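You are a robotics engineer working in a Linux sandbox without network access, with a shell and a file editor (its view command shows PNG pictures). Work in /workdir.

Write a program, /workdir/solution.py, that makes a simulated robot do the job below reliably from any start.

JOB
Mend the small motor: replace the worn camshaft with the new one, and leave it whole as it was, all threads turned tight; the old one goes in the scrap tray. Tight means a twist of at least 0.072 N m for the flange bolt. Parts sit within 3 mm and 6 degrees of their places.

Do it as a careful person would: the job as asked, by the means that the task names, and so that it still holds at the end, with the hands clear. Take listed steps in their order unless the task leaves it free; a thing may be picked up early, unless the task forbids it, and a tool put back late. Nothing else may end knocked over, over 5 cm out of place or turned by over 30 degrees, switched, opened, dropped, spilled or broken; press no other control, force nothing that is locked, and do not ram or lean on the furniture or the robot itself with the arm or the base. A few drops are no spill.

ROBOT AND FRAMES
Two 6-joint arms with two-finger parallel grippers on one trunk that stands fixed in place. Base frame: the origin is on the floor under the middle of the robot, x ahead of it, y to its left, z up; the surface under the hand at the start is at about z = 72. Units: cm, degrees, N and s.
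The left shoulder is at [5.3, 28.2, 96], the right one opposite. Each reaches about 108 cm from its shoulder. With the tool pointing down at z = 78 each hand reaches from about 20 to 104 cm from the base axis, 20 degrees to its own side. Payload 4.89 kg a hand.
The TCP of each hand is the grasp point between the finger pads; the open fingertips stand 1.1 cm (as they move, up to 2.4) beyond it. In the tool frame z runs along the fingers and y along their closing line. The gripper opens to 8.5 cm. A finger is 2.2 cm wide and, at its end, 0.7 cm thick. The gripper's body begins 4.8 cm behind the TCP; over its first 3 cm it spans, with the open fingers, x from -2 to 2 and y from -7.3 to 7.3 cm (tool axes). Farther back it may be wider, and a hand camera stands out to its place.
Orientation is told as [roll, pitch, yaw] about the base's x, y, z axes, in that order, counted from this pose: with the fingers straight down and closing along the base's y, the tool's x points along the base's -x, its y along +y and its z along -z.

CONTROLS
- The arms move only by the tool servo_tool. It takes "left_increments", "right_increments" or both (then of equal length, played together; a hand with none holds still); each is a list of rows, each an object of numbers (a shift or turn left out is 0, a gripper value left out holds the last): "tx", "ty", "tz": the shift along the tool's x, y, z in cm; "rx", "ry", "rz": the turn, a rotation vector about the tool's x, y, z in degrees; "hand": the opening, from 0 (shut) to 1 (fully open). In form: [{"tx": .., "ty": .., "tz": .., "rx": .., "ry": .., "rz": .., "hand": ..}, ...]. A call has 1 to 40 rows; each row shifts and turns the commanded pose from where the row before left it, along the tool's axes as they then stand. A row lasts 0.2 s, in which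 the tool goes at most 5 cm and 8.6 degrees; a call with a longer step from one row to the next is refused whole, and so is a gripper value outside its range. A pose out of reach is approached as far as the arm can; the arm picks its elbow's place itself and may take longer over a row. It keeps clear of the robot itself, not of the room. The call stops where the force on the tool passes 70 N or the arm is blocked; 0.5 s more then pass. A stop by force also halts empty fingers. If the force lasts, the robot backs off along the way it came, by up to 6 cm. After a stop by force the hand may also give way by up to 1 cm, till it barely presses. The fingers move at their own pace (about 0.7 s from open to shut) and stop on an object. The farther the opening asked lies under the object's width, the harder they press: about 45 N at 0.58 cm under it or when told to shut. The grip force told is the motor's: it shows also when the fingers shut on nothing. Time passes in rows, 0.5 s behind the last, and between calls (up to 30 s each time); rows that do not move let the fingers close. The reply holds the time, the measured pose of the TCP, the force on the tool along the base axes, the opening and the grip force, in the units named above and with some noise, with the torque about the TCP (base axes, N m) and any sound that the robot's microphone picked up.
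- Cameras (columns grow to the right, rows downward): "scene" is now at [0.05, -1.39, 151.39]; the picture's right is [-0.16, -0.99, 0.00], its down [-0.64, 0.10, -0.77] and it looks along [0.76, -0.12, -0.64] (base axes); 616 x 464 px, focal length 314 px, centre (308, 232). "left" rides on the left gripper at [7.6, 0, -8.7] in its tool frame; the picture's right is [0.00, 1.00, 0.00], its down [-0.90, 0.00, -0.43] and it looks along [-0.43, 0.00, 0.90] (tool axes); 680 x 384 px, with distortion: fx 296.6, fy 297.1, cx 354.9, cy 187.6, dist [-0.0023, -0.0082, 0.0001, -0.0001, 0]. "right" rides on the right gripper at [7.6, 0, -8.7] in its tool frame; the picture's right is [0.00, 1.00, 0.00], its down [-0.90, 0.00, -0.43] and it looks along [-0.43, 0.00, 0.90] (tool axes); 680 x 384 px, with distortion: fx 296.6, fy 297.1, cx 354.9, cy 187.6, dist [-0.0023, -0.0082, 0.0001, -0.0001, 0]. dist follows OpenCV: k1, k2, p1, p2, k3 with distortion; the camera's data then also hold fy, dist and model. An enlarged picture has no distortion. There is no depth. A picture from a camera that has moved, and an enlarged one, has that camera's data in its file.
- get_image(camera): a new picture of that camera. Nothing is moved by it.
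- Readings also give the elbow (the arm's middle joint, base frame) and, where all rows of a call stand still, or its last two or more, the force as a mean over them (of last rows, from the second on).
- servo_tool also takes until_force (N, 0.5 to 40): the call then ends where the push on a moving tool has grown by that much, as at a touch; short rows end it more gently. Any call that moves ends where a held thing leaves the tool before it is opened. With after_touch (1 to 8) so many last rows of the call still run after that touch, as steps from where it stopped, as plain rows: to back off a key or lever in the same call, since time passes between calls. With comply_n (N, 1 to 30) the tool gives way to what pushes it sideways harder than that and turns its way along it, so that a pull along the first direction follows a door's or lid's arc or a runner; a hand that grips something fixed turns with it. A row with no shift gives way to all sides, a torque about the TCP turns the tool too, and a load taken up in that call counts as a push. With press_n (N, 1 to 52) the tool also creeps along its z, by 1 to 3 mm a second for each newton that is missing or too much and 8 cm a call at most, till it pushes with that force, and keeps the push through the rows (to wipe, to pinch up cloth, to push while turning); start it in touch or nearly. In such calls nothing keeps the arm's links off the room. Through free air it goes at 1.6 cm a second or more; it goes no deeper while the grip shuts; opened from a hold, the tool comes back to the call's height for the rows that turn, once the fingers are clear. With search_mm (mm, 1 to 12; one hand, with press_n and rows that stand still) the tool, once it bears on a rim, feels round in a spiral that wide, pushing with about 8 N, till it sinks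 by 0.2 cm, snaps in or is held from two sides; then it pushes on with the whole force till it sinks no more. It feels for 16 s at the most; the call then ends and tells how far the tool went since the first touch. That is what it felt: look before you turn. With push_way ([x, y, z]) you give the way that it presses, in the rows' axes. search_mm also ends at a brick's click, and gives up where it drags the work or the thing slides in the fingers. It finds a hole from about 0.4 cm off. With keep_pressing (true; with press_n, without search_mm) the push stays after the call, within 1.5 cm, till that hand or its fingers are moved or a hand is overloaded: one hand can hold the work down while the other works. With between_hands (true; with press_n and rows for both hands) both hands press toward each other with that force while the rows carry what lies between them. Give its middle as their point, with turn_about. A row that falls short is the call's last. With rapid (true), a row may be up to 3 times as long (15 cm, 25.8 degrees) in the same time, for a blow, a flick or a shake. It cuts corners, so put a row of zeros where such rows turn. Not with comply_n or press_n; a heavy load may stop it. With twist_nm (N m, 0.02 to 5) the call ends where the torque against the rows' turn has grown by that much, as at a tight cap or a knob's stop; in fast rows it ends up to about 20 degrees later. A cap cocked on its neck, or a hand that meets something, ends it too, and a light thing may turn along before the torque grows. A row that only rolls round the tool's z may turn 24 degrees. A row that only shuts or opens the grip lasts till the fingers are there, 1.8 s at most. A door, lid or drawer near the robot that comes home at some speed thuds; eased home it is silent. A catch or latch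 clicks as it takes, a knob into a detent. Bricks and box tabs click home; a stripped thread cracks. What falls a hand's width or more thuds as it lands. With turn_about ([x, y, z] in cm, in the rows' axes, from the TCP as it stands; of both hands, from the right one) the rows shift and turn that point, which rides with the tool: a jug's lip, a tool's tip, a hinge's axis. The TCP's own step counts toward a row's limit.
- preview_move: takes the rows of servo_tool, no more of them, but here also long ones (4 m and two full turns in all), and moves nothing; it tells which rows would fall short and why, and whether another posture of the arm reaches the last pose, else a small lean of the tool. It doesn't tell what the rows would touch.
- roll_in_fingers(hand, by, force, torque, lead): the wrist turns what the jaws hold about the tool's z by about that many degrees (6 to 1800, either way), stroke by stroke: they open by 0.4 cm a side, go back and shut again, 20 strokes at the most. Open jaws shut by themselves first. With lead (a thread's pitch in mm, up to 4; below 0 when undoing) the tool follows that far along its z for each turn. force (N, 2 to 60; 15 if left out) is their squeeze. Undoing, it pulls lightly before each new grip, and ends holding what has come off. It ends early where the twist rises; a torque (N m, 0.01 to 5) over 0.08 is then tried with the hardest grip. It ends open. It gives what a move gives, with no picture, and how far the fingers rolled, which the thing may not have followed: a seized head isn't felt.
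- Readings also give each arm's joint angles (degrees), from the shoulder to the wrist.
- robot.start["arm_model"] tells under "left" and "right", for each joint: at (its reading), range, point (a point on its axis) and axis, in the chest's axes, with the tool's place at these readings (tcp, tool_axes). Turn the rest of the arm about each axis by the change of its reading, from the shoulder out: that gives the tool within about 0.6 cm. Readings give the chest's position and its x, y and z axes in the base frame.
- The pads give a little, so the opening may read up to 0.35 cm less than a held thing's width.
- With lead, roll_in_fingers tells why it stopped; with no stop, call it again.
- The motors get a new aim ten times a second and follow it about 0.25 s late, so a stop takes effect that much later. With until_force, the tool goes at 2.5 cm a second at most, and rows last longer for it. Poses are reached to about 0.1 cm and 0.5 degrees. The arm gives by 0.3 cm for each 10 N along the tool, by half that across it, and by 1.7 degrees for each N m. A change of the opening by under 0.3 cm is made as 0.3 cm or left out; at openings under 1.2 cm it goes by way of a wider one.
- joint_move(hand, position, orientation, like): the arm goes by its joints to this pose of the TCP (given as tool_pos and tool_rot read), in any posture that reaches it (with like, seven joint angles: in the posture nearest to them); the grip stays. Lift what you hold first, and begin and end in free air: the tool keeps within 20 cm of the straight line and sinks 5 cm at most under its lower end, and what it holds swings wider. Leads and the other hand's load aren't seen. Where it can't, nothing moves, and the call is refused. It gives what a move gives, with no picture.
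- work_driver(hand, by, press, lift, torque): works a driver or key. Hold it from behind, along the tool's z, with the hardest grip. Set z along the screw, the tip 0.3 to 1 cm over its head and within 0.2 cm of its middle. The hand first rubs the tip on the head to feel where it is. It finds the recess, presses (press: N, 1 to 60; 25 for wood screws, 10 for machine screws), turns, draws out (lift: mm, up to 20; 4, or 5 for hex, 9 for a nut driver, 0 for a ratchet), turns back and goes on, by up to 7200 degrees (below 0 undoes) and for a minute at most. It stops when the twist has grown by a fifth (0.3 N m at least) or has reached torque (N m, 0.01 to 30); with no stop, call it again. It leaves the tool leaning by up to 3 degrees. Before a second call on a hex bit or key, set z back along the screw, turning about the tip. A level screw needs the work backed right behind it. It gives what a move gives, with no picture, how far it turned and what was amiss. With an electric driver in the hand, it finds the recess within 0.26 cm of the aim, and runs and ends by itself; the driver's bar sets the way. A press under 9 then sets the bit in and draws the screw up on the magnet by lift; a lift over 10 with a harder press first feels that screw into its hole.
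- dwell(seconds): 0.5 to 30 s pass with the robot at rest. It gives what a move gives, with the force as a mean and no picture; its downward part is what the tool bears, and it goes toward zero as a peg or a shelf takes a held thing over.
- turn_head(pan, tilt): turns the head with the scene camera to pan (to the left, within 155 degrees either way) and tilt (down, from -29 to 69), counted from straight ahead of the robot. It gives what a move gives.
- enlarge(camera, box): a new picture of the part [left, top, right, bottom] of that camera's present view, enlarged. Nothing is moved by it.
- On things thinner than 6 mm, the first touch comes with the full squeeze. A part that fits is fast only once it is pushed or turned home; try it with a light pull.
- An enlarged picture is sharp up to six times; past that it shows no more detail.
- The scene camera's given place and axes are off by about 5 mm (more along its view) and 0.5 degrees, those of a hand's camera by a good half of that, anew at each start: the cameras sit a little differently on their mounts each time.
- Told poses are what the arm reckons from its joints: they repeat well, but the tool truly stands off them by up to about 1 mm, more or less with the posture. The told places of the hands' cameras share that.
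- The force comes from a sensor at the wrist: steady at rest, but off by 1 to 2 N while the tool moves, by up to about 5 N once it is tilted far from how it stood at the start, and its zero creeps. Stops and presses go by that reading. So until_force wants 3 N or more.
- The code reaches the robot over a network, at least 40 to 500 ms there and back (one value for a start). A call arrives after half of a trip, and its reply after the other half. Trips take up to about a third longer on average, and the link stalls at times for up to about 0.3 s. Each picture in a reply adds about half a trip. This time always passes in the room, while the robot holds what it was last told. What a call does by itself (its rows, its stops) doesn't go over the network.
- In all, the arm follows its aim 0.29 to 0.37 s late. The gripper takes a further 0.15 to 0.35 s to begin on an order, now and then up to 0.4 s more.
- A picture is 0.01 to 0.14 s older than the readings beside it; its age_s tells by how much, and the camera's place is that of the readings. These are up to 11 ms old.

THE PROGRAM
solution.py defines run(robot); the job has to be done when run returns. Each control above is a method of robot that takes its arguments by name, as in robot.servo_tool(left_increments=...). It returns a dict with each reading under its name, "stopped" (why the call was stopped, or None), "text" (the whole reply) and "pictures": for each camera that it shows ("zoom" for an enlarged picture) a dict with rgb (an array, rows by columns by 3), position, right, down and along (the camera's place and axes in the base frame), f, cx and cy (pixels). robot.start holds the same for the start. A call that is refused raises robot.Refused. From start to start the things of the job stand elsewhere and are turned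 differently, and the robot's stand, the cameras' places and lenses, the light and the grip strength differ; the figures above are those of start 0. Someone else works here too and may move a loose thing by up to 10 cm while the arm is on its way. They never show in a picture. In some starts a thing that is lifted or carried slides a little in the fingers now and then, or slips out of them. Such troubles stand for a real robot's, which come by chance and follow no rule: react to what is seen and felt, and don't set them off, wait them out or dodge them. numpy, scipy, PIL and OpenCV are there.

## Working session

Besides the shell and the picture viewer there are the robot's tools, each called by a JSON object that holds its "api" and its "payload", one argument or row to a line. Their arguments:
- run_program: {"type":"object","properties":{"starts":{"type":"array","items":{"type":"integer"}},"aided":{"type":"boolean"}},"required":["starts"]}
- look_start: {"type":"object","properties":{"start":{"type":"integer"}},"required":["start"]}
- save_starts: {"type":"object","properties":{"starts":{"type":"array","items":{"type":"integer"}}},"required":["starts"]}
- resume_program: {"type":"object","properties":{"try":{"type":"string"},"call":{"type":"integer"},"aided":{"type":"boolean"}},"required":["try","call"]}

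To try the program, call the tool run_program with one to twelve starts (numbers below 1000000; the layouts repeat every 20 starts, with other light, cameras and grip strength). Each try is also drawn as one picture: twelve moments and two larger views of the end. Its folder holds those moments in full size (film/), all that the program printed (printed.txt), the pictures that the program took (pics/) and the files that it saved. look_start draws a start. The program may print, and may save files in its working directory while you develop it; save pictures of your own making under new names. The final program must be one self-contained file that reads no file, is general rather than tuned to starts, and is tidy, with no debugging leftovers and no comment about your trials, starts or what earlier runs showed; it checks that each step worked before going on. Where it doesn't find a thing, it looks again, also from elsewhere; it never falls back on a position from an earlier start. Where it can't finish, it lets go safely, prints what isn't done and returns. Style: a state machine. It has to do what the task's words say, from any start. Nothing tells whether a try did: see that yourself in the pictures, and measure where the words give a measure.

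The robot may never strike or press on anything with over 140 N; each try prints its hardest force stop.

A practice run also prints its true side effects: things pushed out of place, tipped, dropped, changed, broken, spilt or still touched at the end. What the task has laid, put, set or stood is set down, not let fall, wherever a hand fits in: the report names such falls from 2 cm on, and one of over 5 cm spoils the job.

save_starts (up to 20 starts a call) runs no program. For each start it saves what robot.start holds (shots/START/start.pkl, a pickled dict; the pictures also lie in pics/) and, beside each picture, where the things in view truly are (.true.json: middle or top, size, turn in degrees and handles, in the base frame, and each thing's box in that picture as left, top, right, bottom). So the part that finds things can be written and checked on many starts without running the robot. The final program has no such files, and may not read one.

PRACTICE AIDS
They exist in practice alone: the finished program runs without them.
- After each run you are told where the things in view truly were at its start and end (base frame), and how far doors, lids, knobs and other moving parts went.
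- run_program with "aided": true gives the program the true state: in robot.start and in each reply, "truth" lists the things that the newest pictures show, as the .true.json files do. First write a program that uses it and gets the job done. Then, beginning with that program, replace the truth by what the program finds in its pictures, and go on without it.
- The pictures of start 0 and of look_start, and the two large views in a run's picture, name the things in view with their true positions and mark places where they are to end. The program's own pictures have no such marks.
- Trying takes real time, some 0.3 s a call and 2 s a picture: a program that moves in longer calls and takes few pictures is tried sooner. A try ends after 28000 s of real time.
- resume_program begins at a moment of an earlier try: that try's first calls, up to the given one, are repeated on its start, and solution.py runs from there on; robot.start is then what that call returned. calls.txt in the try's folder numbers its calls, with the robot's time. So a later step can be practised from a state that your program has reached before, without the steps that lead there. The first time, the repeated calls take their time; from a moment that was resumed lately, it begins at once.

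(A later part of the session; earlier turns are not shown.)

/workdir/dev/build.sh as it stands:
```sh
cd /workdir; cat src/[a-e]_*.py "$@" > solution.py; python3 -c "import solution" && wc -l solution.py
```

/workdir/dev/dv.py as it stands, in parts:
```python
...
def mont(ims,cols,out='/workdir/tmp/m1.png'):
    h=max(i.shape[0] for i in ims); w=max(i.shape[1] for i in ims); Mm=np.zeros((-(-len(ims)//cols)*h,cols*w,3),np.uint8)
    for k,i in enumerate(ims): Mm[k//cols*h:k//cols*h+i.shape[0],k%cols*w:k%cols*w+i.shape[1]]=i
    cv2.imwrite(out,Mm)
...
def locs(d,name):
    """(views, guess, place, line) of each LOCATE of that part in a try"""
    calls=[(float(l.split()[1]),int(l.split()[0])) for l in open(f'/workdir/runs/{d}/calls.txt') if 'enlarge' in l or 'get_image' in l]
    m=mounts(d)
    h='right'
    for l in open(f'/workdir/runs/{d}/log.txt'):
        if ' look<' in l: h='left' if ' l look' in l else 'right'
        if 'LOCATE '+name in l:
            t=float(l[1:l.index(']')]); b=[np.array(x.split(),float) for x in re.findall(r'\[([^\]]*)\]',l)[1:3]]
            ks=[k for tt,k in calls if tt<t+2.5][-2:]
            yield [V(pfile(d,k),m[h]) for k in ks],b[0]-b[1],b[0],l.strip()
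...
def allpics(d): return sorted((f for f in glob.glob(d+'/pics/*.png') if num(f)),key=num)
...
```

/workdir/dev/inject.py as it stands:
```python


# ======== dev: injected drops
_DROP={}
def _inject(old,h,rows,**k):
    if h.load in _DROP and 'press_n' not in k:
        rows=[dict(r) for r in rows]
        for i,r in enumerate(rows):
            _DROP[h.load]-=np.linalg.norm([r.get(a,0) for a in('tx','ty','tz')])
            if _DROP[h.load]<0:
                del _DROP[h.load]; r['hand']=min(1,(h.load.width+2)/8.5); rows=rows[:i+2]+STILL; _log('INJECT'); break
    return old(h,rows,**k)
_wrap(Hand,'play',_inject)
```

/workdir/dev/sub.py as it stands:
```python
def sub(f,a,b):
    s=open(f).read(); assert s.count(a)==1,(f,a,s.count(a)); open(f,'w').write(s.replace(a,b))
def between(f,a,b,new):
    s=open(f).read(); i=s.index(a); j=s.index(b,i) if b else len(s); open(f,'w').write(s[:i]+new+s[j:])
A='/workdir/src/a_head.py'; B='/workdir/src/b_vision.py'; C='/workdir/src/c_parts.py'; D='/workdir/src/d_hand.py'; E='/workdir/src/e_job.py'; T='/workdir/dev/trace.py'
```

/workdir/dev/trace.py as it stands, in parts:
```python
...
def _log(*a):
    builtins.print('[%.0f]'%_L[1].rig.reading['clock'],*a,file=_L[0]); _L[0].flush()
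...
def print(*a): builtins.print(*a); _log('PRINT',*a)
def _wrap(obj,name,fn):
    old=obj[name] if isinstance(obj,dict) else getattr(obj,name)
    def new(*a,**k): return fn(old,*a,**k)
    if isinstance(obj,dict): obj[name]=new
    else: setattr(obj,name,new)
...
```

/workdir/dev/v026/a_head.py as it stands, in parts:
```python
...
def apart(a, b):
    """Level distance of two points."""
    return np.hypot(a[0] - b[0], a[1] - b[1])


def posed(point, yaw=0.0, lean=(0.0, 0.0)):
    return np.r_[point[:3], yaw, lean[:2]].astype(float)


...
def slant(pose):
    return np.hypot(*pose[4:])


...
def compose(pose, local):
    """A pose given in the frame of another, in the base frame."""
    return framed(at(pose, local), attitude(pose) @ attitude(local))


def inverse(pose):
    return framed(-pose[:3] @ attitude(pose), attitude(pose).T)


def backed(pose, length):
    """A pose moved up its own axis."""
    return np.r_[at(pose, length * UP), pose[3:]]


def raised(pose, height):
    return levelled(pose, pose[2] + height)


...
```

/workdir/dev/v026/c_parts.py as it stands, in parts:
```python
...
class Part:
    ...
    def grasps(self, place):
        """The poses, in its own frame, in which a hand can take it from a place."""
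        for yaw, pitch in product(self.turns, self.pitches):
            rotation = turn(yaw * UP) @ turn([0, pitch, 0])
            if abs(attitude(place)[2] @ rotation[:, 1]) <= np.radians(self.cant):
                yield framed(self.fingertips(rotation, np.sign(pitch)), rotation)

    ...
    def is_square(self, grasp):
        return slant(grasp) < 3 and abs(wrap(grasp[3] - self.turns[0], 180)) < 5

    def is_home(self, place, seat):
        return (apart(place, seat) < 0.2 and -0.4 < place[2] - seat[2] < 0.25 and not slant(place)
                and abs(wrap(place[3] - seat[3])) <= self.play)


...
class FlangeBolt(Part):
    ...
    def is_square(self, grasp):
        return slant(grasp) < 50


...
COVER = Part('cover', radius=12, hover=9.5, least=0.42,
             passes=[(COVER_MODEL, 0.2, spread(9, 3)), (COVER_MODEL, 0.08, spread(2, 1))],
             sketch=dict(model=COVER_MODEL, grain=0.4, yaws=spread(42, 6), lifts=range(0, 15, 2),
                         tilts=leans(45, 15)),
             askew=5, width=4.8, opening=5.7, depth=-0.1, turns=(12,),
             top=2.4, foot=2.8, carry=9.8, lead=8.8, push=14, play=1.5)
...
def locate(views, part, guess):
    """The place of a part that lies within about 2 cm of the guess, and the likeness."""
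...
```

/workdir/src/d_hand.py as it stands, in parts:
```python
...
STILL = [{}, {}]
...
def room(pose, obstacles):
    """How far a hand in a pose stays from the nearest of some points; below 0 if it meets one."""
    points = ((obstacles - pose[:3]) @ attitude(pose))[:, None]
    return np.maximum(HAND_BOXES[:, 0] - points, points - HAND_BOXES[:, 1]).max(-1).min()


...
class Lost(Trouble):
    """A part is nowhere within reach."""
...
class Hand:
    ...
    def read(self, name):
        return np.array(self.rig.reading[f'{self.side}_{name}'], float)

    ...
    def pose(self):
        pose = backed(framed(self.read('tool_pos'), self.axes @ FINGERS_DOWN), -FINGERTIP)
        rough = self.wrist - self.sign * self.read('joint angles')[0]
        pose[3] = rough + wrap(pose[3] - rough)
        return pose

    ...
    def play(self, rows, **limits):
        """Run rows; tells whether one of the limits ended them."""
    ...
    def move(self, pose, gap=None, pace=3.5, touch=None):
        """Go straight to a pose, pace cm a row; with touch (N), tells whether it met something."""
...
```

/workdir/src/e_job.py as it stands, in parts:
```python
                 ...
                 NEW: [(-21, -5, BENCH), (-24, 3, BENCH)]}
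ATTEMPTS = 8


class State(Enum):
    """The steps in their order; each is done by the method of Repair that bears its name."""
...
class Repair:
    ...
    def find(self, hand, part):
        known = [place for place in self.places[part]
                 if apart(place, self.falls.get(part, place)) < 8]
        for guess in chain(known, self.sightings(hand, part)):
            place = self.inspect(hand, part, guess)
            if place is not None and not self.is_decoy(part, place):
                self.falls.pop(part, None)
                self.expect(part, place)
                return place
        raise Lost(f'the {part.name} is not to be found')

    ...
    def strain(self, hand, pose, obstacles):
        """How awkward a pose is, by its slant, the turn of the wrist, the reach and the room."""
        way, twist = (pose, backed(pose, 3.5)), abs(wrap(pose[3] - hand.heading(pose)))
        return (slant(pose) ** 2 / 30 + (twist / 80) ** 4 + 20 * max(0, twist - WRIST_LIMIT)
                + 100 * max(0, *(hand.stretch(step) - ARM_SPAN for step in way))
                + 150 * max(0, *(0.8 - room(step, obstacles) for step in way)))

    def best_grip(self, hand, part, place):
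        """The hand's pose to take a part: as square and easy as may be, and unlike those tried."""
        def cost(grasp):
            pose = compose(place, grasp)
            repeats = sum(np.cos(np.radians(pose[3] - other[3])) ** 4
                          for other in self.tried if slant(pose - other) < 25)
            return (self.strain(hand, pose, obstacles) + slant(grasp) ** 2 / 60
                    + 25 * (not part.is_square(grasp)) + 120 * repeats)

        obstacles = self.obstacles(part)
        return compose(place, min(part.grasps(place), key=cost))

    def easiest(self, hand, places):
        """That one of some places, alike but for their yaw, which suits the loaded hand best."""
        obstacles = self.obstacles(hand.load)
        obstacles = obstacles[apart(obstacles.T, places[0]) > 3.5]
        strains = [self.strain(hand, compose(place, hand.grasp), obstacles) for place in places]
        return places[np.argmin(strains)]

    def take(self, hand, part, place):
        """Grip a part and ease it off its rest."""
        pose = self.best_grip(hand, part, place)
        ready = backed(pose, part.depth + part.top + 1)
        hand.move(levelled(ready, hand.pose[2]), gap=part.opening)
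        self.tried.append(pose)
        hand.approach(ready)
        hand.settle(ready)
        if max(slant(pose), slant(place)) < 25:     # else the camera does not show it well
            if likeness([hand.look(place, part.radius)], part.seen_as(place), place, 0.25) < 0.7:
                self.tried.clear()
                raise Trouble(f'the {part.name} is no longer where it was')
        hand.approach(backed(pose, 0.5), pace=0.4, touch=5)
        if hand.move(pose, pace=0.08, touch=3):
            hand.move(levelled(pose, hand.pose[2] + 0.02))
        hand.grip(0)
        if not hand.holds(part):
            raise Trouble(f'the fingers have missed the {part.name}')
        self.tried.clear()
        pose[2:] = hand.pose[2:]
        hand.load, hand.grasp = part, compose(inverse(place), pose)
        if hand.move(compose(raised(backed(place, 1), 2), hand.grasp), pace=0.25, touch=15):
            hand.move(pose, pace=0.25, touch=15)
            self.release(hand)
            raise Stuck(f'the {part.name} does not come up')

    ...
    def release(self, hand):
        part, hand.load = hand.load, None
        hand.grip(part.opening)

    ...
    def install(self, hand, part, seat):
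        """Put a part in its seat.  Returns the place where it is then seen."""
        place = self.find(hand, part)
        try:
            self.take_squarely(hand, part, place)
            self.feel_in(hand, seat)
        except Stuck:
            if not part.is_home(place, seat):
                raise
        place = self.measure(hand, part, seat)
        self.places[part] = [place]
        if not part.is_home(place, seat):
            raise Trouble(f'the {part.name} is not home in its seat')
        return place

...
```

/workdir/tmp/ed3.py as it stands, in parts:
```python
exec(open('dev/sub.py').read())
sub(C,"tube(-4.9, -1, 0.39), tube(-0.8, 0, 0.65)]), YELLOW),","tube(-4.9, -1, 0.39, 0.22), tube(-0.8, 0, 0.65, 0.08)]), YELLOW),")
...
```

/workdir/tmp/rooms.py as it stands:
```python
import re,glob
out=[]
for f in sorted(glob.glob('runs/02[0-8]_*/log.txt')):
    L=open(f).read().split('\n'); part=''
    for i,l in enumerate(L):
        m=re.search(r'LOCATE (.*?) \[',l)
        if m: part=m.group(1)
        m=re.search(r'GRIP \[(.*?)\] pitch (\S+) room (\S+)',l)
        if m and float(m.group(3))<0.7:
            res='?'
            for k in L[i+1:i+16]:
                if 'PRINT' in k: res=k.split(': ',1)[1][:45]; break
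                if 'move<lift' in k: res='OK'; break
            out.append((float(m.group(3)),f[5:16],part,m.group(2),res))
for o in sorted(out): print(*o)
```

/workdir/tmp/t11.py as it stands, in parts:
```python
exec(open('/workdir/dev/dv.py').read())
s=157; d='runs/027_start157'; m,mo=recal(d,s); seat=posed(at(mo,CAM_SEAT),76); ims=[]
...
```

```bash
cd /workdir && sed -n 70,100p dev/dv.py; cat > tmp/a.py <<'EOF'
exec(open('/workdir/dev/dv.py').read())
def pics_between(d,t0,t1):
    calls=[(float(l.split()[1]),int(l.split()[0])) for l in open(f'/workdir/runs/{d}/calls.txt') if 'enlarge' in l or 'get_image' in l]
    fs=allpics('runs/'+d); fs=fs[len(fs)-len(calls):]
    return [(t,f) for (t,k),f in zip(calls,fs) if t0<=t<=t1]
ims=[]
for t,f in pics_between('028_start41',1300,1520):
    im=cv2.resize(cv2.imread(f),(340,192),interpolation=cv2.INTER_AREA); cv2.putText(im,'%d'%t,(2,12),0,0.45,(0,0,255),1); ims.append(im)
for t,f in pics_between('028_start43',2480,2500)[:2]:
    im=cv2.resize(cv2.imread(f),(340,192),interpolation=cv2.INTER_AREA); cv2.putText(im,'%d'%t,(2,12),0,0.45,(0,0,255),1); ims.append(im)
mont(ims,4)
EOF
python3 tmp/a.py
```

```text
            ks=[k for tt,k in calls if tt<t+2.5][-2:]
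            yield [V(pfile(d,k),m[h]) for k in ks],b[0]-b[1],b[0],l.strip()
def pfile(d,k):
    order=[int(l.split()[0]) for l in open(f'/workdir/runs/{d}/calls.txt') if 'enlarge' in l or 'get_image' in l]
    fs=sorted((f for f in glob.glob(f'/workdir/runs/{d}/pics/*.png') if not os.path.basename(f).startswith('000_')),key=lambda f:int(os.path.basename(f).split('_')[0]))
    return fs[order.index(k)]
def num(f): return int(os.path.basename(f).split('_')[0])
def allpics(d): return sorted((f for f in glob.glob(d+'/pics/*.png') if num(f)),key=num)
def recal(d,s,h='right'):
    fs=[f for f in allpics(d) if f.endswith(h+'.png')][:3]; vs=[V(f) for f in fs]
    j=json.load(open(d+f'/pics/000_{h}.json')) if os.path.exists(d+f'/pics/000_{h}.json') else None
    def layout(x): return [(v.remount(x[4:]),placed(o,posed(x,x[3])),c) for v in vs for o,c in COVER_MODEL]
    m,_=search(vs,COVER_MODEL,M(s),1.5,.15,[0],spread(1,.5))
    x=fit(layout,np.r_[m[:4],np.zeros(6)],[1,1,.3,3]+[.3]*6,(.6,.5,.4,.3,.2,.15,.1,.1)); return x[4:],posed(x,x[3])
def aims(f,p):
    j=json.load(open(f[:-4]+'.json')); l=(p[:3]-j['position'])@np.array([j[k] for k in('right','down','along')]).T
    u=l[:2]/l[2]*j['f']+[j['cx'],j['cy']]; sh=cv2.imread(f).shape
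    return 7<apart(j['position'],p)<8.3 and abs(u[0]/sh[1]-.5)<.1 and abs(u[1]/sh[0]-.5)<.13, j['position'][2]
def truecal(d,s,h='right'):
    st=pickle.load(open(f'/workdir/shots/{s}/start.pkl','rb')); v0=View(st['pictures'][h],np.zeros(6))
    A0=Rotation.from_euler('xyz',st[h+'_tool_rot'],degrees=True).as_matrix()@np.diag([-1.,1,-1])
    eye=(v0.eye-st[h+'_tool_pos'])@A0; ax=v0.axes@A0
    vs=[V(f) for f in allpics(d) if f.endswith(h+'.png')][:3]; fg=[]
    for v in vs:
        A=v.told_axes.T@ax; fg.append([(moved(o,A,v.told_eye-A@eye),c) for o,c in finger_model(8.5)])
    return calibrate_mount(vs,fg,M(s))
```

View /workdir/tmp/m1.png

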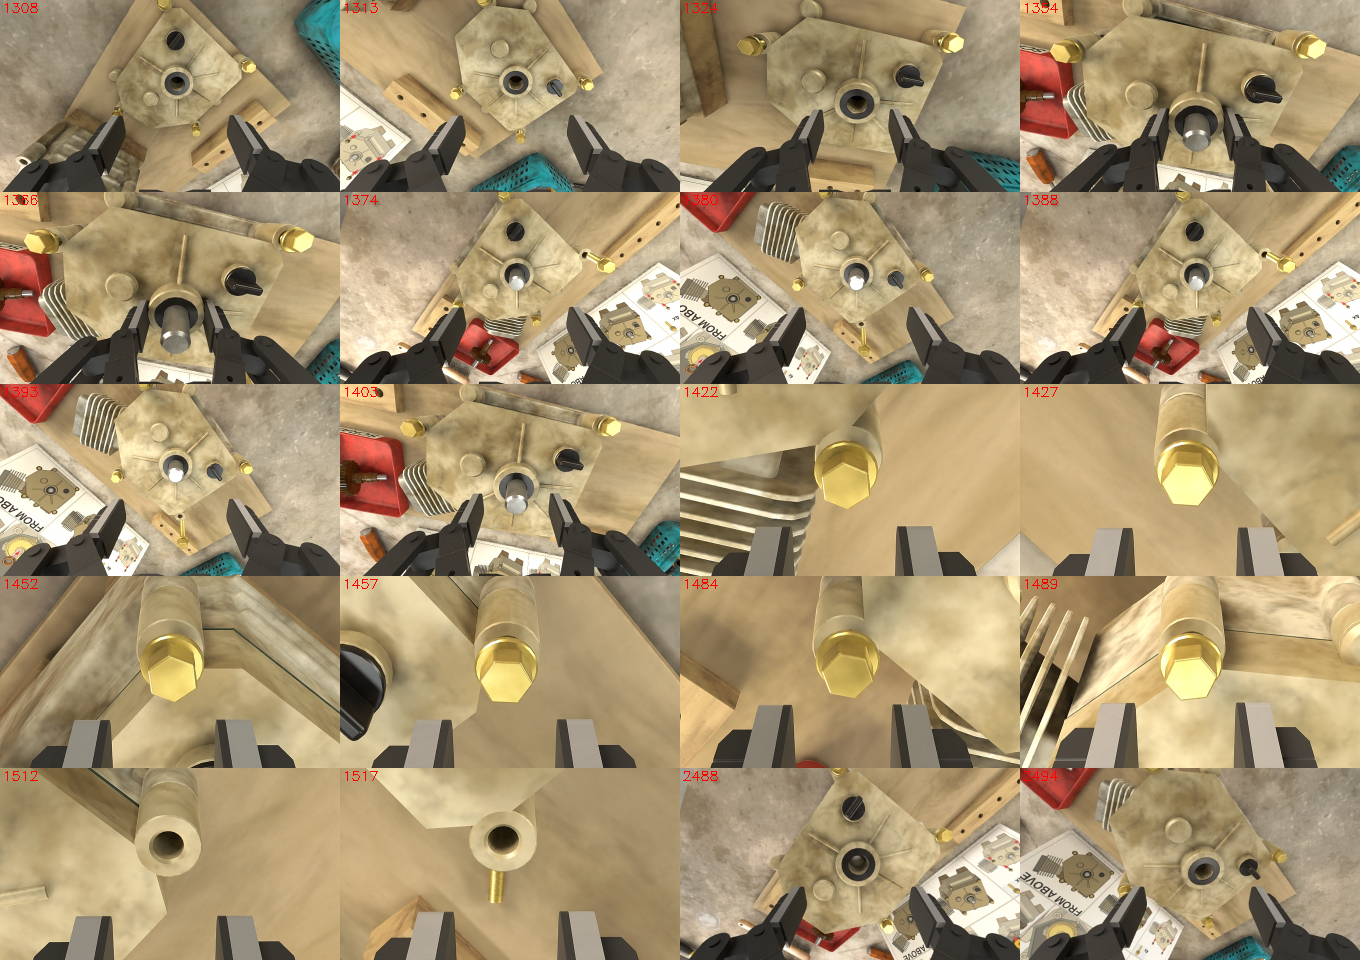

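```bash
cd /workdir && cat > tmp/ed.py <<'EOF'
exec(open('dev/sub.py').read())
sub(E,'''                 if apart(place, self.falls.get(part, place)) < 8]
        for guess in''','''                 if apart(place, self.falls.get(part, place)) < 8]
        if part is COVER and part in self.falls and apart(self.falls[part], self.motor) < 8:
            known = [raised(self.motor, height) for height in CRANK_CATCHES] + known
        for guess in''')
sub(E,'''ATTEMPTS = 8
''','''CRANK_CATCHES = (6.5, 4.5, 2.3)         # heights at which a fallen cover may hang on the crank
ATTEMPTS = 8
''')
between(E,'''    def best_grip(''','''    def easiest(''','''    def best_grip(self, hand, part, place):
        """The hand's pose to take a part: as square and easy as may be, and unlike those tried."""
        def cost(pose):
            grasp = compose(inverse(place), pose)
            repeats = sum(np.cos(np.radians(pose[3] - other[3])) ** 4
                          for other in self.tried if slant(pose - other) < 25)
            return (self.strain(hand, pose, obstacles) + slant(grasp) ** 2 / 60
                    + 25 * (not part.is_square(grasp)) + 120 * repeats)

        obstacles = self.obstacles(part)
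        poses = [compose(place, grasp) for grasp in part.grasps(place)]
        poses = [pose for pose in poses if slant(pose) < 55 and room(pose, obstacles) > -1.2]
        if not poses:
            raise Lost(f'there is no room to take the {part.name}')
        return min(poses, key=cost)

''')
sub(E,'''        if hand.move(compose(raised(backed(place, 1), 2), hand.grasp), pace=0.25, touch=15):
''','''        free = raised(backed(place, np.cos(np.radians(slant(place)))), 2)
        if hand.move(compose(free, hand.grasp), pace=0.25, touch=15):
''')
EOF
python3 tmp/ed.py
grep -h GRIP runs/02[1-8]_*/log.txt | python3 -c "
import sys,re,math
v=sorted(math.hypot(*map(float,re.findall(r'\[([^\]]*)\]',l)[1].split()[4:])) for l in sys.stdin); print([round(x) for x in v[-25:]])"
cat > dev/hook_cover.py <<'EOF'
def _hook(job):
    rnd=np.random.default_rng(9+int(abs(job.rig.reading['pictures']['scene']['rgb'].astype(float).sum()))%10**9); U=rnd.uniform
    st={'n':3}
    def carry(old,s,h,place,height):
        r=old(s,h,place,height)
        if h.load is COVER and height>5 and st['n']:
            st['n']-=1; _DROP[COVER]=U(0,1.5); _log('HOOK drop',_DROP[COVER])
            if st['n']==0: h.move(h.pose+posed([0,1.6,0]),pace=.8)
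        return r
    _wrap(Repair,'carry',carry)
    _wrap(Repair,'remove_collar',lambda old,s:State.FIT_COVER)
    _wrap(Repair,'tighten_bolt',lambda old,s:State.WITHDRAW)
EOF
sh dev/build.sh dev/trace.py dev/inject.py dev/hook_cover.py
```

```text
[41, 44, 44, 45, 45, 45, 45, 45, 45, 46, 48, 50, 53, 54, 55, 55, 59, 69, 69, 78, 83, 83, 83, 83, 83]
1477 solution.py
```

{"api": "run_program", "payload": {
  "starts": [40,41,43,44,55,59],
  "aided": true
}}

```text
start 40: the program ran to its end; ended at 709 s after 357 calls; force stops 0; side effects: none; picture: runs/029_start40/film.png
truly, at the start (base frame, cm): new camshaft middle [75.5, -17.5, 78.7], turned 10.0 degrees; side cover middle [80.4, 5.0, 87.4], turned -90.0 degrees; flange bolt middle [72.8, 12.6, 86.1], turned -90.0 degrees; flange bolt middle [76.5, -4.1, 86.1], turned -90.0 degrees; flange bolt middle [88.0, 1.8, 86.1], turned -90.0 degrees; flange bolt middle [86.1, 14.1, 86.1], turned -90.0 degrees; scrap tray top [91.5, -23.2, 73.9], turned -90.0 degrees; wire brush middle [84.0, -40.0, 74.0], turned -6.0 degrees; small motor middle [81.5, 2.4, 82.7], turned -90.0 degrees; scrap tray middle [91.5, -23.2, 75.1], turned -90.0 degrees; scrubbing brush middle [93.7, -53.0, 76.2], turned 5.0 degrees
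truly, at the end (base frame, cm): new camshaft middle [75.5, -17.5, 78.7], turned 10.0 degrees; side cover middle [80.4, 4.9, 87.4], turned -90.0 degrees; flange bolt middle [72.8, 12.6, 86.9], turned 40.0 degrees; flange bolt middle [76.5, -4.1, 86.9], turned 131.0 degrees; flange bolt middle [87.9, 1.8, 86.9], turned -12.0 degrees; flange bolt middle [86.1, 14.0, 86.9], turned -132.0 degrees; scrap tray top [91.5, -23.2, 73.9], turned -90.0 degrees
Trying to put the cover back: the cover slipped out of the fingers.
The motor is mended.

start 41: the program ran to its end; ended at 697 s after 336 calls; force stops 0; side effects: none; picture: runs/029_start41/film.png
truly, at the start (base frame, cm): new camshaft middle [65.5, -12.5, 78.7], turned 10.0 degrees; side cover middle [70.4, 10.0, 87.4], turned -90.0 degrees; flange bolt middle [62.8, 17.6, 86.1], turned -90.0 degrees; flange bolt middle [66.5, 0.9, 86.1], turned -90.0 degrees; flange bolt middle [78.0, 6.8, 86.1], turned -90.0 degrees; flange bolt middle [76.1, 19.1, 86.1], turned -90.0 degrees; scrap tray top [81.5, -18.2, 73.9], turned -90.0 degrees; small motor middle [71.5, 7.4, 82.7], turned -90.0 degrees
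truly, at the end (base frame, cm): new camshaft middle [65.5, -12.5, 78.7], turned 10.0 degrees; side cover middle [70.3, 10.0, 87.4], turned -90.0 degrees; flange bolt middle [62.8, 17.6, 86.9], turned -32.0 degrees; flange bolt middle [66.5, 0.9, 86.9], turned -68.0 degrees; flange bolt middle [77.9, 6.8, 86.9], turned -78.0 degrees; flange bolt middle [76.1, 19.0, 86.9], turned -29.0 degrees; scrap tray top [81.5, -18.2, 73.9], turned -90.0 degrees; rubber mallet middle [58.0, -66.0, 74.9], turned -2.0 degrees
Trying to put the cover back: the cover slipped out of the fingers.
The motor is mended.

start 43: the program ran to its end; ended at 759 s after 373 calls; force stops 0; side effects: none; picture: runs/029_start43/film.png
truly, at the start (base frame, cm): new camshaft middle [70.5, -17.5, 78.7], turned 10.0 degrees; side cover middle [75.4, 5.0, 87.4], turned -90.0 degrees; flange bolt middle [67.8, 12.6, 86.1], turned -90.0 degrees; flange bolt middle [71.5, -4.1, 86.1], turned -90.0 degrees; flange bolt middle [83.0, 1.8, 86.1], turned -90.0 degrees; flange bolt middle [81.1, 14.1, 86.1], turned -90.0 degrees; scrap tray top [86.5, -23.2, 73.9], turned -90.0 degrees; scrap tray middle [86.5, -23.2, 75.1], turned -90.0 degrees; wire brush middle [79.0, -40.0, 74.0], turned -6.0 degrees; small motor middle [76.5, 2.4, 82.7], turned -90.0 degrees; engine board middle [81.5, 3.0, 74.4], turned -90.0 degrees
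truly, at the end (base frame, cm): new camshaft middle [70.5, -17.5, 78.7], turned 10.0 degrees; side cover middle [75.4, 5.0, 87.4], turned -90.0 degrees; flange bolt middle [67.8, 12.6, 86.9], turned -156.0 degrees; flange bolt middle [71.5, -4.1, 86.9], turned -110.0 degrees; flange bolt middle [83.0, 1.8, 86.9], turned -139.0 degrees; flange bolt middle [81.1, 14.0, 86.9], turned 137.0 degrees; scrap tray top [86.5, -23.2, 73.9], turned -90.0 degrees
Trying to put the cover back: the cover slipped out of the fingers.
Trying to put the cover back: the cover is not home in its seat.
Trying to put the cover back: the cover does not come up.
The motor is mended.

start 44: the program ran to its end; ended at 770 s after 358 calls; force stops 0; side effects: none; picture: runs/029_start44/film.png
truly, at the start (base frame, cm): new camshaft middle [70.5, -17.5, 78.7], turned 10.0 degrees; side cover middle [75.4, 5.0, 87.4], turned -90.0 degrees; flange bolt middle [67.8, 12.6, 86.1], turned -90.0 degrees; flange bolt middle [71.5, -4.1, 86.1], turned -90.0 degrees; flange bolt middle [83.0, 1.8, 86.1], turned -90.0 degrees; flange bolt middle [81.1, 14.1, 86.1], turned -90.0 degrees; scrap tray top [86.5, -23.2, 73.9], turned -90.0 degrees; small motor middle [76.5, 2.4, 82.7], turned -90.0 degrees
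truly, at the end (base frame, cm): new camshaft middle [70.5, -17.5, 78.7], turned 10.0 degrees; side cover middle [75.4, 5.0, 87.4], turned -90.0 degrees; flange bolt middle [67.8, 12.7, 86.9], turned -44.0 degrees; flange bolt middle [71.5, -4.1, 86.9], turned -175.0 degrees; flange bolt middle [83.0, 1.8, 86.9], turned -106.0 degrees; flange bolt middle [81.1, 14.0, 86.9], turned -139.0 degrees; scrap tray top [86.5, -23.2, 73.9], turned -90.0 degrees
Trying to put the cover back: the cover slipped out of the fingers.
Trying to put the cover back: the cover does not come up.
The motor is mended.

start 55: the program ran to its end; ended at 812 s after 341 calls; force stops 0; side effects: none; picture: runs/029_start55/film.png
truly, at the start (base frame, cm): new camshaft middle [70.5, -22.5, 78.7], turned 10.0 degrees; side cover middle [75.4, 0.0, 87.4], turned -90.0 degrees; flange bolt middle [67.8, 7.7, 86.1], turned -90.0 degrees; flange bolt middle [71.5, -9.1, 86.1], turned -90.0 degrees; flange bolt middle [83.0, -3.2, 86.1], turned -90.0 degrees; flange bolt middle [81.1, 9.1, 86.1], turned -90.0 degrees; scrap tray top [86.5, -28.2, 73.9], turned -90.0 degrees; small motor middle [76.5, -2.6, 82.7], turned -90.0 degrees; wire brush middle [79.0, -45.0, 74.0], turned -6.0 degrees; scrap tray middle [86.5, -28.2, 75.1], turned -90.0 degrees
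truly, at the end (base frame, cm): new camshaft middle [70.5, -22.5, 78.7], turned 10.0 degrees; side cover middle [75.4, 0.0, 87.4], turned -90.0 degrees; flange bolt middle [67.8, 7.7, 86.9], turned -59.0 degrees; flange bolt middle [71.5, -9.1, 86.9], turned -59.0 degrees; flange bolt middle [83.0, -3.2, 86.9], turned -104.0 degrees; flange bolt middle [81.1, 9.1, 86.9], turned 91.0 degrees; scrap tray top [86.5, -28.2, 73.9], turned -90.0 degrees
Trying to put the cover back: the cover slipped out of the fingers.
The motor is mended.

start 59: the program ran to its end; ended at 1140 s after 519 calls; force stops 0; side effects: none; picture: runs/029_start59/film.png
truly, at the start (base frame, cm): new camshaft middle [65.5, -22.5, 78.7], turned 10.0 degrees; side cover middle [70.4, 0.0, 87.4], turned -90.0 degrees; flange bolt middle [62.8, 7.6, 86.1], turned -90.0 degrees; flange bolt middle [66.5, -9.1, 86.1], turned -90.0 degrees; flange bolt middle [76.1, 9.1, 86.1], turned -90.0 degrees; scrap tray top [81.5, -28.2, 73.9], turned -90.0 degrees; small motor middle [71.5, -2.6, 82.7], turned -90.0 degrees; scrap tray middle [81.5, -28.2, 75.1], turned -90.0 degrees; wire brush middle [74.0, -45.0, 74.0], turned -6.0 degrees
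truly, at the end (base frame, cm): new camshaft middle [65.5, -22.5, 78.7], turned 10.0 degrees; side cover middle [70.3, 0.1, 87.4], turned -90.0 degrees; flange bolt middle [62.8, 7.7, 86.9], turned 166.0 degrees; flange bolt middle [66.5, -9.0, 86.9], turned 67.0 degrees; flange bolt middle [78.0, -3.2, 86.9], turned -137.0 degrees; flange bolt middle [76.1, 9.1, 86.9], turned -12.0 degrees; scrap tray top [81.5, -28.2, 73.9], turned -90.0 degrees
Trying to take off the cover: the cover slipped out of the fingers.
Trying to take off the cover: the cover does not come up.
Trying to put the cover back: the cover slipped out of the fingers.
Trying to put the cover back: the cover is not home in its seat.
Trying to put the cover back: the cover does not come up.
The motor is mended.
```

```bash
cd /workdir; for s in 40 41 43 44 55 59; do echo "--- $s"; sed -n '/INJECT/,$p' runs/029_start$s/log.txt | grep -E "HOOK|PRINT|LOCATE cover|GRIP|search_mm" | sed 's/ d \[[^]]*\]//' | cut -c1-130 | head -13; done
```

```text
--- 40
[583] PRINT Trying to put the cover back: the cover slipped out of the fingers.
[595] LOCATE cover [79.26 5.68 92.67 -5.81 7.12 12.63] score 0.37 err[-1 -0.28 4.94 -5.81] tilt 0 1.9s
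[606] LOCATE cover [78.99 6.3 94.9 2.88 -2.24 -7.42] score 0.39 err[-1.18 0.29 7.36 2.88] tilt 0 1.9s
[619] LOCATE cover [80.15 5.96 90.83 1.57 -6.62 -14.29] score 0.59 err[-0.01 -0.06 3.38 1.57] tilt 0 2.0s
[631] LOCATE cover [80.28 6.04 90.31 3.82 -13.04 -11.96] score 0.55 err[0.1 0.02 2.97 3.82] tilt 0 2.0s
[644] LOCATE cover [80.14 5.85 88.29 -1.11 6.73 -8.57] score 1.04 err[-0.02 -0.12 0.59 -1.11] tilt 0 1.9s
[656] LOCATE cover [80.23 5.93 87.57 -0.11 0 0] score 1.54 err[0.03 -0.07 -0.03 -0.11] tilt 0 2.8s
[669] LOCATE cover [80.21 5.94 87.55 -0.03 0 0] score 1.55 err[0.01 -0.06 -0.05 -0.03] tilt 0 2.8s
[669] GRIP [80.2 5.9 87.7 12 0 0] pitch -0 room -1.0 stretch 73.7
[701] LOCATE cover [80.3 5.9 87.53 0.11 0 0] score 1.54 err[0 -0 -0.07 0.11] tilt 0 2.8s
[709] PRINT The motor is mended.
--- 41
[593] PRINT Trying to put the cover back: the cover slipped out of the fingers.
[606] LOCATE cover [69.04 10.79 93.01 -7.89 6.74 10.64] score 0.46 err[-1.21 -0.18 5.28 -7.89] tilt 0 2.0s
[617] LOCATE cover [69.02 11.64 94.79 0.09 -0.93 -10.67] score 0.38 err[-1.14 0.63 7.23 0.09] tilt 0 2.0s
[631] LOCATE cover [70.12 11.26 90.36 2.34 -9.95 -12.82] score 0.67 err[-0.06 0.24 2.97 2.34] tilt 0 2.2s
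[642] LOCATE cover [69.86 10.61 90.48 -3.22 -6.92 -9.9] score 0.61 err[-0.31 -0.41 3.02 -3.22] tilt 0 1.9s
[656] LOCATE cover [70.18 11.03 87.61 0.09 0 0] score 1.70 err[-0.02 0.03 0.01 0.09] tilt 0 2.9s
[656] GRIP [70.2 11 87.7 12.1 0 0] pitch -0 room -0.9 stretch 62.7
[689] LOCATE cover [70.17 10.99 87.61 0.2 0 0] score 1.67 err[-0.03 -0.01 0.01 0.2] tilt 0 3.0s
[696] PRINT The motor is mended.
--- 43
[576] PRINT Trying to put the cover back: the cover slipped out of the fingers.
[589] LOCATE cover [74.9 7.19 93.54 2.93 0 0] score 0.39 err[-0.4 1.19 5.94 2.93] tilt 0 2.8s
[601] LOCATE cover [73.8 6.5 95.08 0.21 -0.2 -10.41] score 0.42 err[-1.46 0.5 7.51 0.21] tilt 0 1.9s
[614] LOCATE cover [75.29 6.17 90.61 2.3 -11.31 -12.9] score 0.62 err[0.01 0.16 3.23 2.3] tilt 0 2.1s
[625] LOCATE cover [75.4 6.15 90.99 4.86 -12.04 -12.71] score 0.56 err[0.12 0.13 3.63 4.86] tilt 0 2.0s
[638] LOCATE cover [75.33 5.98 87.61 -0.16 0 0] score 1.66 err[0.03 -0.02 0.01 -0.16] tilt 0 2.7s
[638] GRIP [75.3 6 87.7 11.8 0 0] pitch -0 room -0.9 stretch 69.5
[670] LOCATE cover [75.34 5.99 88.11 0.06 0 0] score 1.54 err[0.04 -0.01 0.11 0.06] tilt 2 2.8s
[670] PRINT Trying to put the cover back: the cover is not home in its seat.
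[686] LOCATE cover [75.34 5.98 88.07 -0.08 0 0] score 1.48 err[0.04 -0.02 0.07 -0.08] tilt 2 2.8s
[686] GRIP [75.3 6 88.2 11.9 0 0] pitch -0 room -0.9 stretch 69.6
[706] PRINT Trying to put the cover back: the cover does not come up.
[719] LOCATE cover [75.34 5.99 87.64 0.16 0 0] score 1.64 err[0.04 -0.01 0.04 0.16] tilt 0 2.8s
--- 44
[624] PRINT Trying to put the cover back: the cover slipped out of the fingers.
[637] LOCATE cover [74.97 7.72 94.89 4.72 10.74 -15.9] score 0.51 err[-0.26 1.77 6.75 4.72] tilt 2 2.0s
[650] LOCATE cover [73.98 6.38 94.85 -2.9 -2.08 -8.8] score 0.35 err[-1.3 0.38 6.91 -2.9] tilt 2 2.0s
[664] LOCATE cover [74.71 5.12 91.17 -4.62 -10.56 -10.48] score 0.56 err[-0.57 -0.89 3.38 -4.62] tilt 2 2.0s
[676] LOCATE cover [75.35 5.36 90.06 -1.35 -7.13 -8.57] score 0.80 err[0.07 -0.65 2.2 -1.35] tilt 2 1.9s
[690] LOCATE cover [75.3 6.02 88.02 -0.05 0 0] score 1.41 err[-0 0.02 0.02 -0.05] tilt 2 2.7s
[690] GRIP [75.3 6 88.1 12 0 0] pitch -0 room -0.9 stretch 69.5
[713] PRINT Trying to put the cover back: the cover does not come up.
[727] LOCATE cover [75.28 6.06 87.57 -0.02 0 0] score 1.52 err[-0.02 0.06 -0.03 -0.02] tilt 0 3.0s
[727] GRIP [75.3 6.1 87.7 12 0 0] pitch -0 room -0.9 stretch 69.4
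[762] LOCATE cover [75.31 6.07 87.58 -0.11 0 0] score 1.48 err[0.01 0.07 -0.02 -0.11] tilt 0 2.7s
[770] PRINT The motor is mended.
--- 55
[663] PRINT Trying to put the cover back: the cover slipped out of the fingers.
[678] LOCATE cover [74.75 1.94 95.37 -0 -0.68 -15.05] score 0.50 err[-0.51 0.93 7.81 -0] tilt 0 1.9s
[691] LOCATE cover [75.27 0.43 92.79 0.36 -11.37 -9.82] score 0.40 err[-0.02 -0.59 5.41 0.36] tilt 0 1.9s
[707] LOCATE cover [75.24 1.01 90.72 1.62 -9.12 -12.52] score 0.60 err[-0.03 -0.01 3.31 1.62] tilt 0 2.0s
[720] LOCATE cover [74.92 0.82 90.5 -4.29 -11.89 -10.61] score 0.65 err[-0.36 -0.2 3.13 -4.29] tilt 0 2.0s
[736] LOCATE cover [75.42 0.96 88 -0.97 -0.22 -9.02] score 1.07 err[0.15 -0.04 0.42 -0.97] tilt 0 2.0s
[750] LOCATE cover [75.28 0.97 87.69 -0.24 0 0] score 1.61 err[-0.02 -0.03 0.09 -0.24] tilt 0 2.8s
[765] LOCATE cover [75.3 0.95 87.67 -0.25 0 0] score 1.62 err[-0 -0.05 0.07 -0.25] tilt 0 2.8s
[765] GRIP [75.3 1 87.8 11.7 0 0] pitch -0 room -0.9 stretch 71.8
[803] LOCATE cover [75.35 0.96 87.68 -0.22 0 0] score 1.63 err[0.05 -0.04 0.08 -0.22] tilt 0 2.8s
[812] PRINT The motor is mended.
--- 59
[933] PRINT Trying to put the cover back: the cover slipped out of the fingers.
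[947] LOCATE cover [69.41 2.55 92.35 -0.71 -12.64 9.59] score 0.52 err[-0.9 1.43 4.96 -0.71] tilt 0 1.9s
[960] LOCATE cover [70.34 1.21 92.27 4.03 -9.9 -10.36] score 0.48 err[0.06 0.09 4.86 4.03] tilt 0 2.0s
[974] LOCATE cover [69.37 1.59 91.37 -6.78 -10.04 11.88] score 0.63 err[-0.95 0.47 3.93 -6.78] tilt 0 1.9s
[987] LOCATE cover [69.98 0.72 90.39 -4.24 -7.96 -11.73] score 0.65 err[-0.3 -0.4 2.95 -4.24] tilt 0 2.0s
[1002] LOCATE cover [70.38 1.07 87.59 -0.34 0 0] score 1.58 err[0.08 -0.03 -0.01 -0.34] tilt 0 3.0s
[1002] GRIP [70.4 1.1 87.7 11.7 0 0] pitch -0 room -1.0 stretch 67.6
[1040] LOCATE cover [70.34 1.07 88.04 -0.12 0 0] score 1.52 err[0.04 0.07 0.04 -0.12] tilt 2 2.6s
[1040] PRINT Trying to put the cover back: the cover is not home in its seat.
[1056] LOCATE cover [70.33 1.05 88.01 -0.13 0 0] score 1.53 err[0.03 0.05 0.01 -0.13] tilt 2 2.9s
[1056] GRIP [70.3 1.1 88.1 11.9 0 0] pitch -0 room -1.0 stretch 67.7
[1080] PRINT Trying to put the cover back: the cover does not come up.
[1094] LOCATE cover [70.31 1.05 87.63 0.05 0 0] score 1.60 err[0.01 -0.05 0.03 0.05] tilt 0 2.7s
```

```bash
cd /workdir && sed -e 's/if m and float(m.group(3))<0.7:/if m and (sl:=round(sum(float(x)**2 for x in m.group(1).split()[4:])**.5))>43:/' -e 's/out.append((float/out.append((sl,float/' tmp/rooms.py > tmp/slants.py && python3 tmp/slants.py | head -20
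cat > tmp/a.py <<'EOF'
exec(open('/workdir/dev/dv.py').read())
n=0
for vs,g,p,l in locs('028_start43','cover'):
    t=float(l[1:l.index(']')])
    if 2490<t<2510:
        for h in (6.5,4.5):
            p,a=locate(vs,COVER,raised(g,h)); print(t,h,p,a)
EOF
python3 tmp/a.py
cat > tmp/ed.py <<'EOF'
exec(open('dev/sub.py').read())
sub(E,'''            hand.move(pose, pace=0.25, touch=15)
            self.release(hand)''','''            hand.move(raised(pose, -0.8), pace=0.2, touch=15)
            self.release(hand)''')
sub(E,'''        except Stuck:
            if not part.is_home(place, seat):
                raise
''','''        except Stuck:
            if apart(place, seat) > 0.3:    # else it has dropped into its seat, which holds it
                raise
''')
sub('dev/hook_cover.py','''            st['n']-=1; _DROP[COVER]=U(0,1.5); _log('HOOK drop',_DROP[COVER])
            if st['n']==0: h.move(h.pose+posed([0,1.6,0]),pace=.8)
''','''            st['n']-=1; o=U(.4,3.5); h.move(h.pose+posed([0,o,.5]),pace=.8); _DROP[COVER]=0; _log('HOOK drop',o)
            h.play([{'tz':.01}]+STILL*3)
''')
EOF
python3 tmp/ed.py; sh dev/build.sh dev/trace.py dev/inject.py dev/hook_cover.py
```

```text
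44 0.5 023_start41 worn camshaft 60 the worn camshaft is no longer where it was.
44 3.4 023_start59 worn camshaft 60 the fingers have missed the worn camshaft.
45 0.4 023_start41 worn camshaft 60 the worn camshaft is no longer where it was.
45 0.6 023_start41 worn camshaft 60 the worn camshaft is no longer where it was.
45 0.9 022_start61 stray bolt -45 the stray bolt is no longer where it was.
45 0.9 022_start61 stray bolt -45 the stray bolt is no longer where it was.
45 0.9 022_start61 stray bolt -45 the stray bolt is no longer where it was.
45 0.9 022_start61 stray bolt -45 the stray bolt is no longer where it was.
46 4.9 023_start59 worn camshaft 60 the worn camshaft is no longer where it was.
48 0.1 023_start41 worn camshaft 60 ?
50 0.2 024_start60 worn camshaft 40 OK
53 0.6 024_start41 worn camshaft -20 OK
54 0.9 023_start44 worn camshaft 20 OK
55 7.0 022_start64 stray bolt -45 something is in the way of the left hand.
55 7.1 022_start64 stray bolt -45 something is in the way of the left hand.
59 2.6 023_start59 worn camshaft 60 something is in the way of the right hand.
69 7.9 022_start74 stray bolt -45 something is in the way of the left hand.
69 7.9 022_start74 stray bolt -45 something is in the way of the left hand.
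78 0.8 023_start59 worn camshaft 40 something is in the way of the right hand.
83 -3.7 028_start41 stray bolt -0 the left hand was stopped: stopped in row 16 
2494.0 6.5 [ 75.15    6.307  92.908   2.466 -11.94   -7.49 ] 1.6590493880797967
2494.0 4.5 [ 75.151   6.309  92.91    2.457 -11.972  -7.481] 1.6541526865703855
2505.0 6.5 [ 75.162   6.285  92.899   2.472 -11.863  -7.378] 1.5523229109233267
2505.0 4.5 [ 75.162   6.285  92.9     2.477 -11.878  -7.361] 1.5529115641679327
1477 solution.py
```

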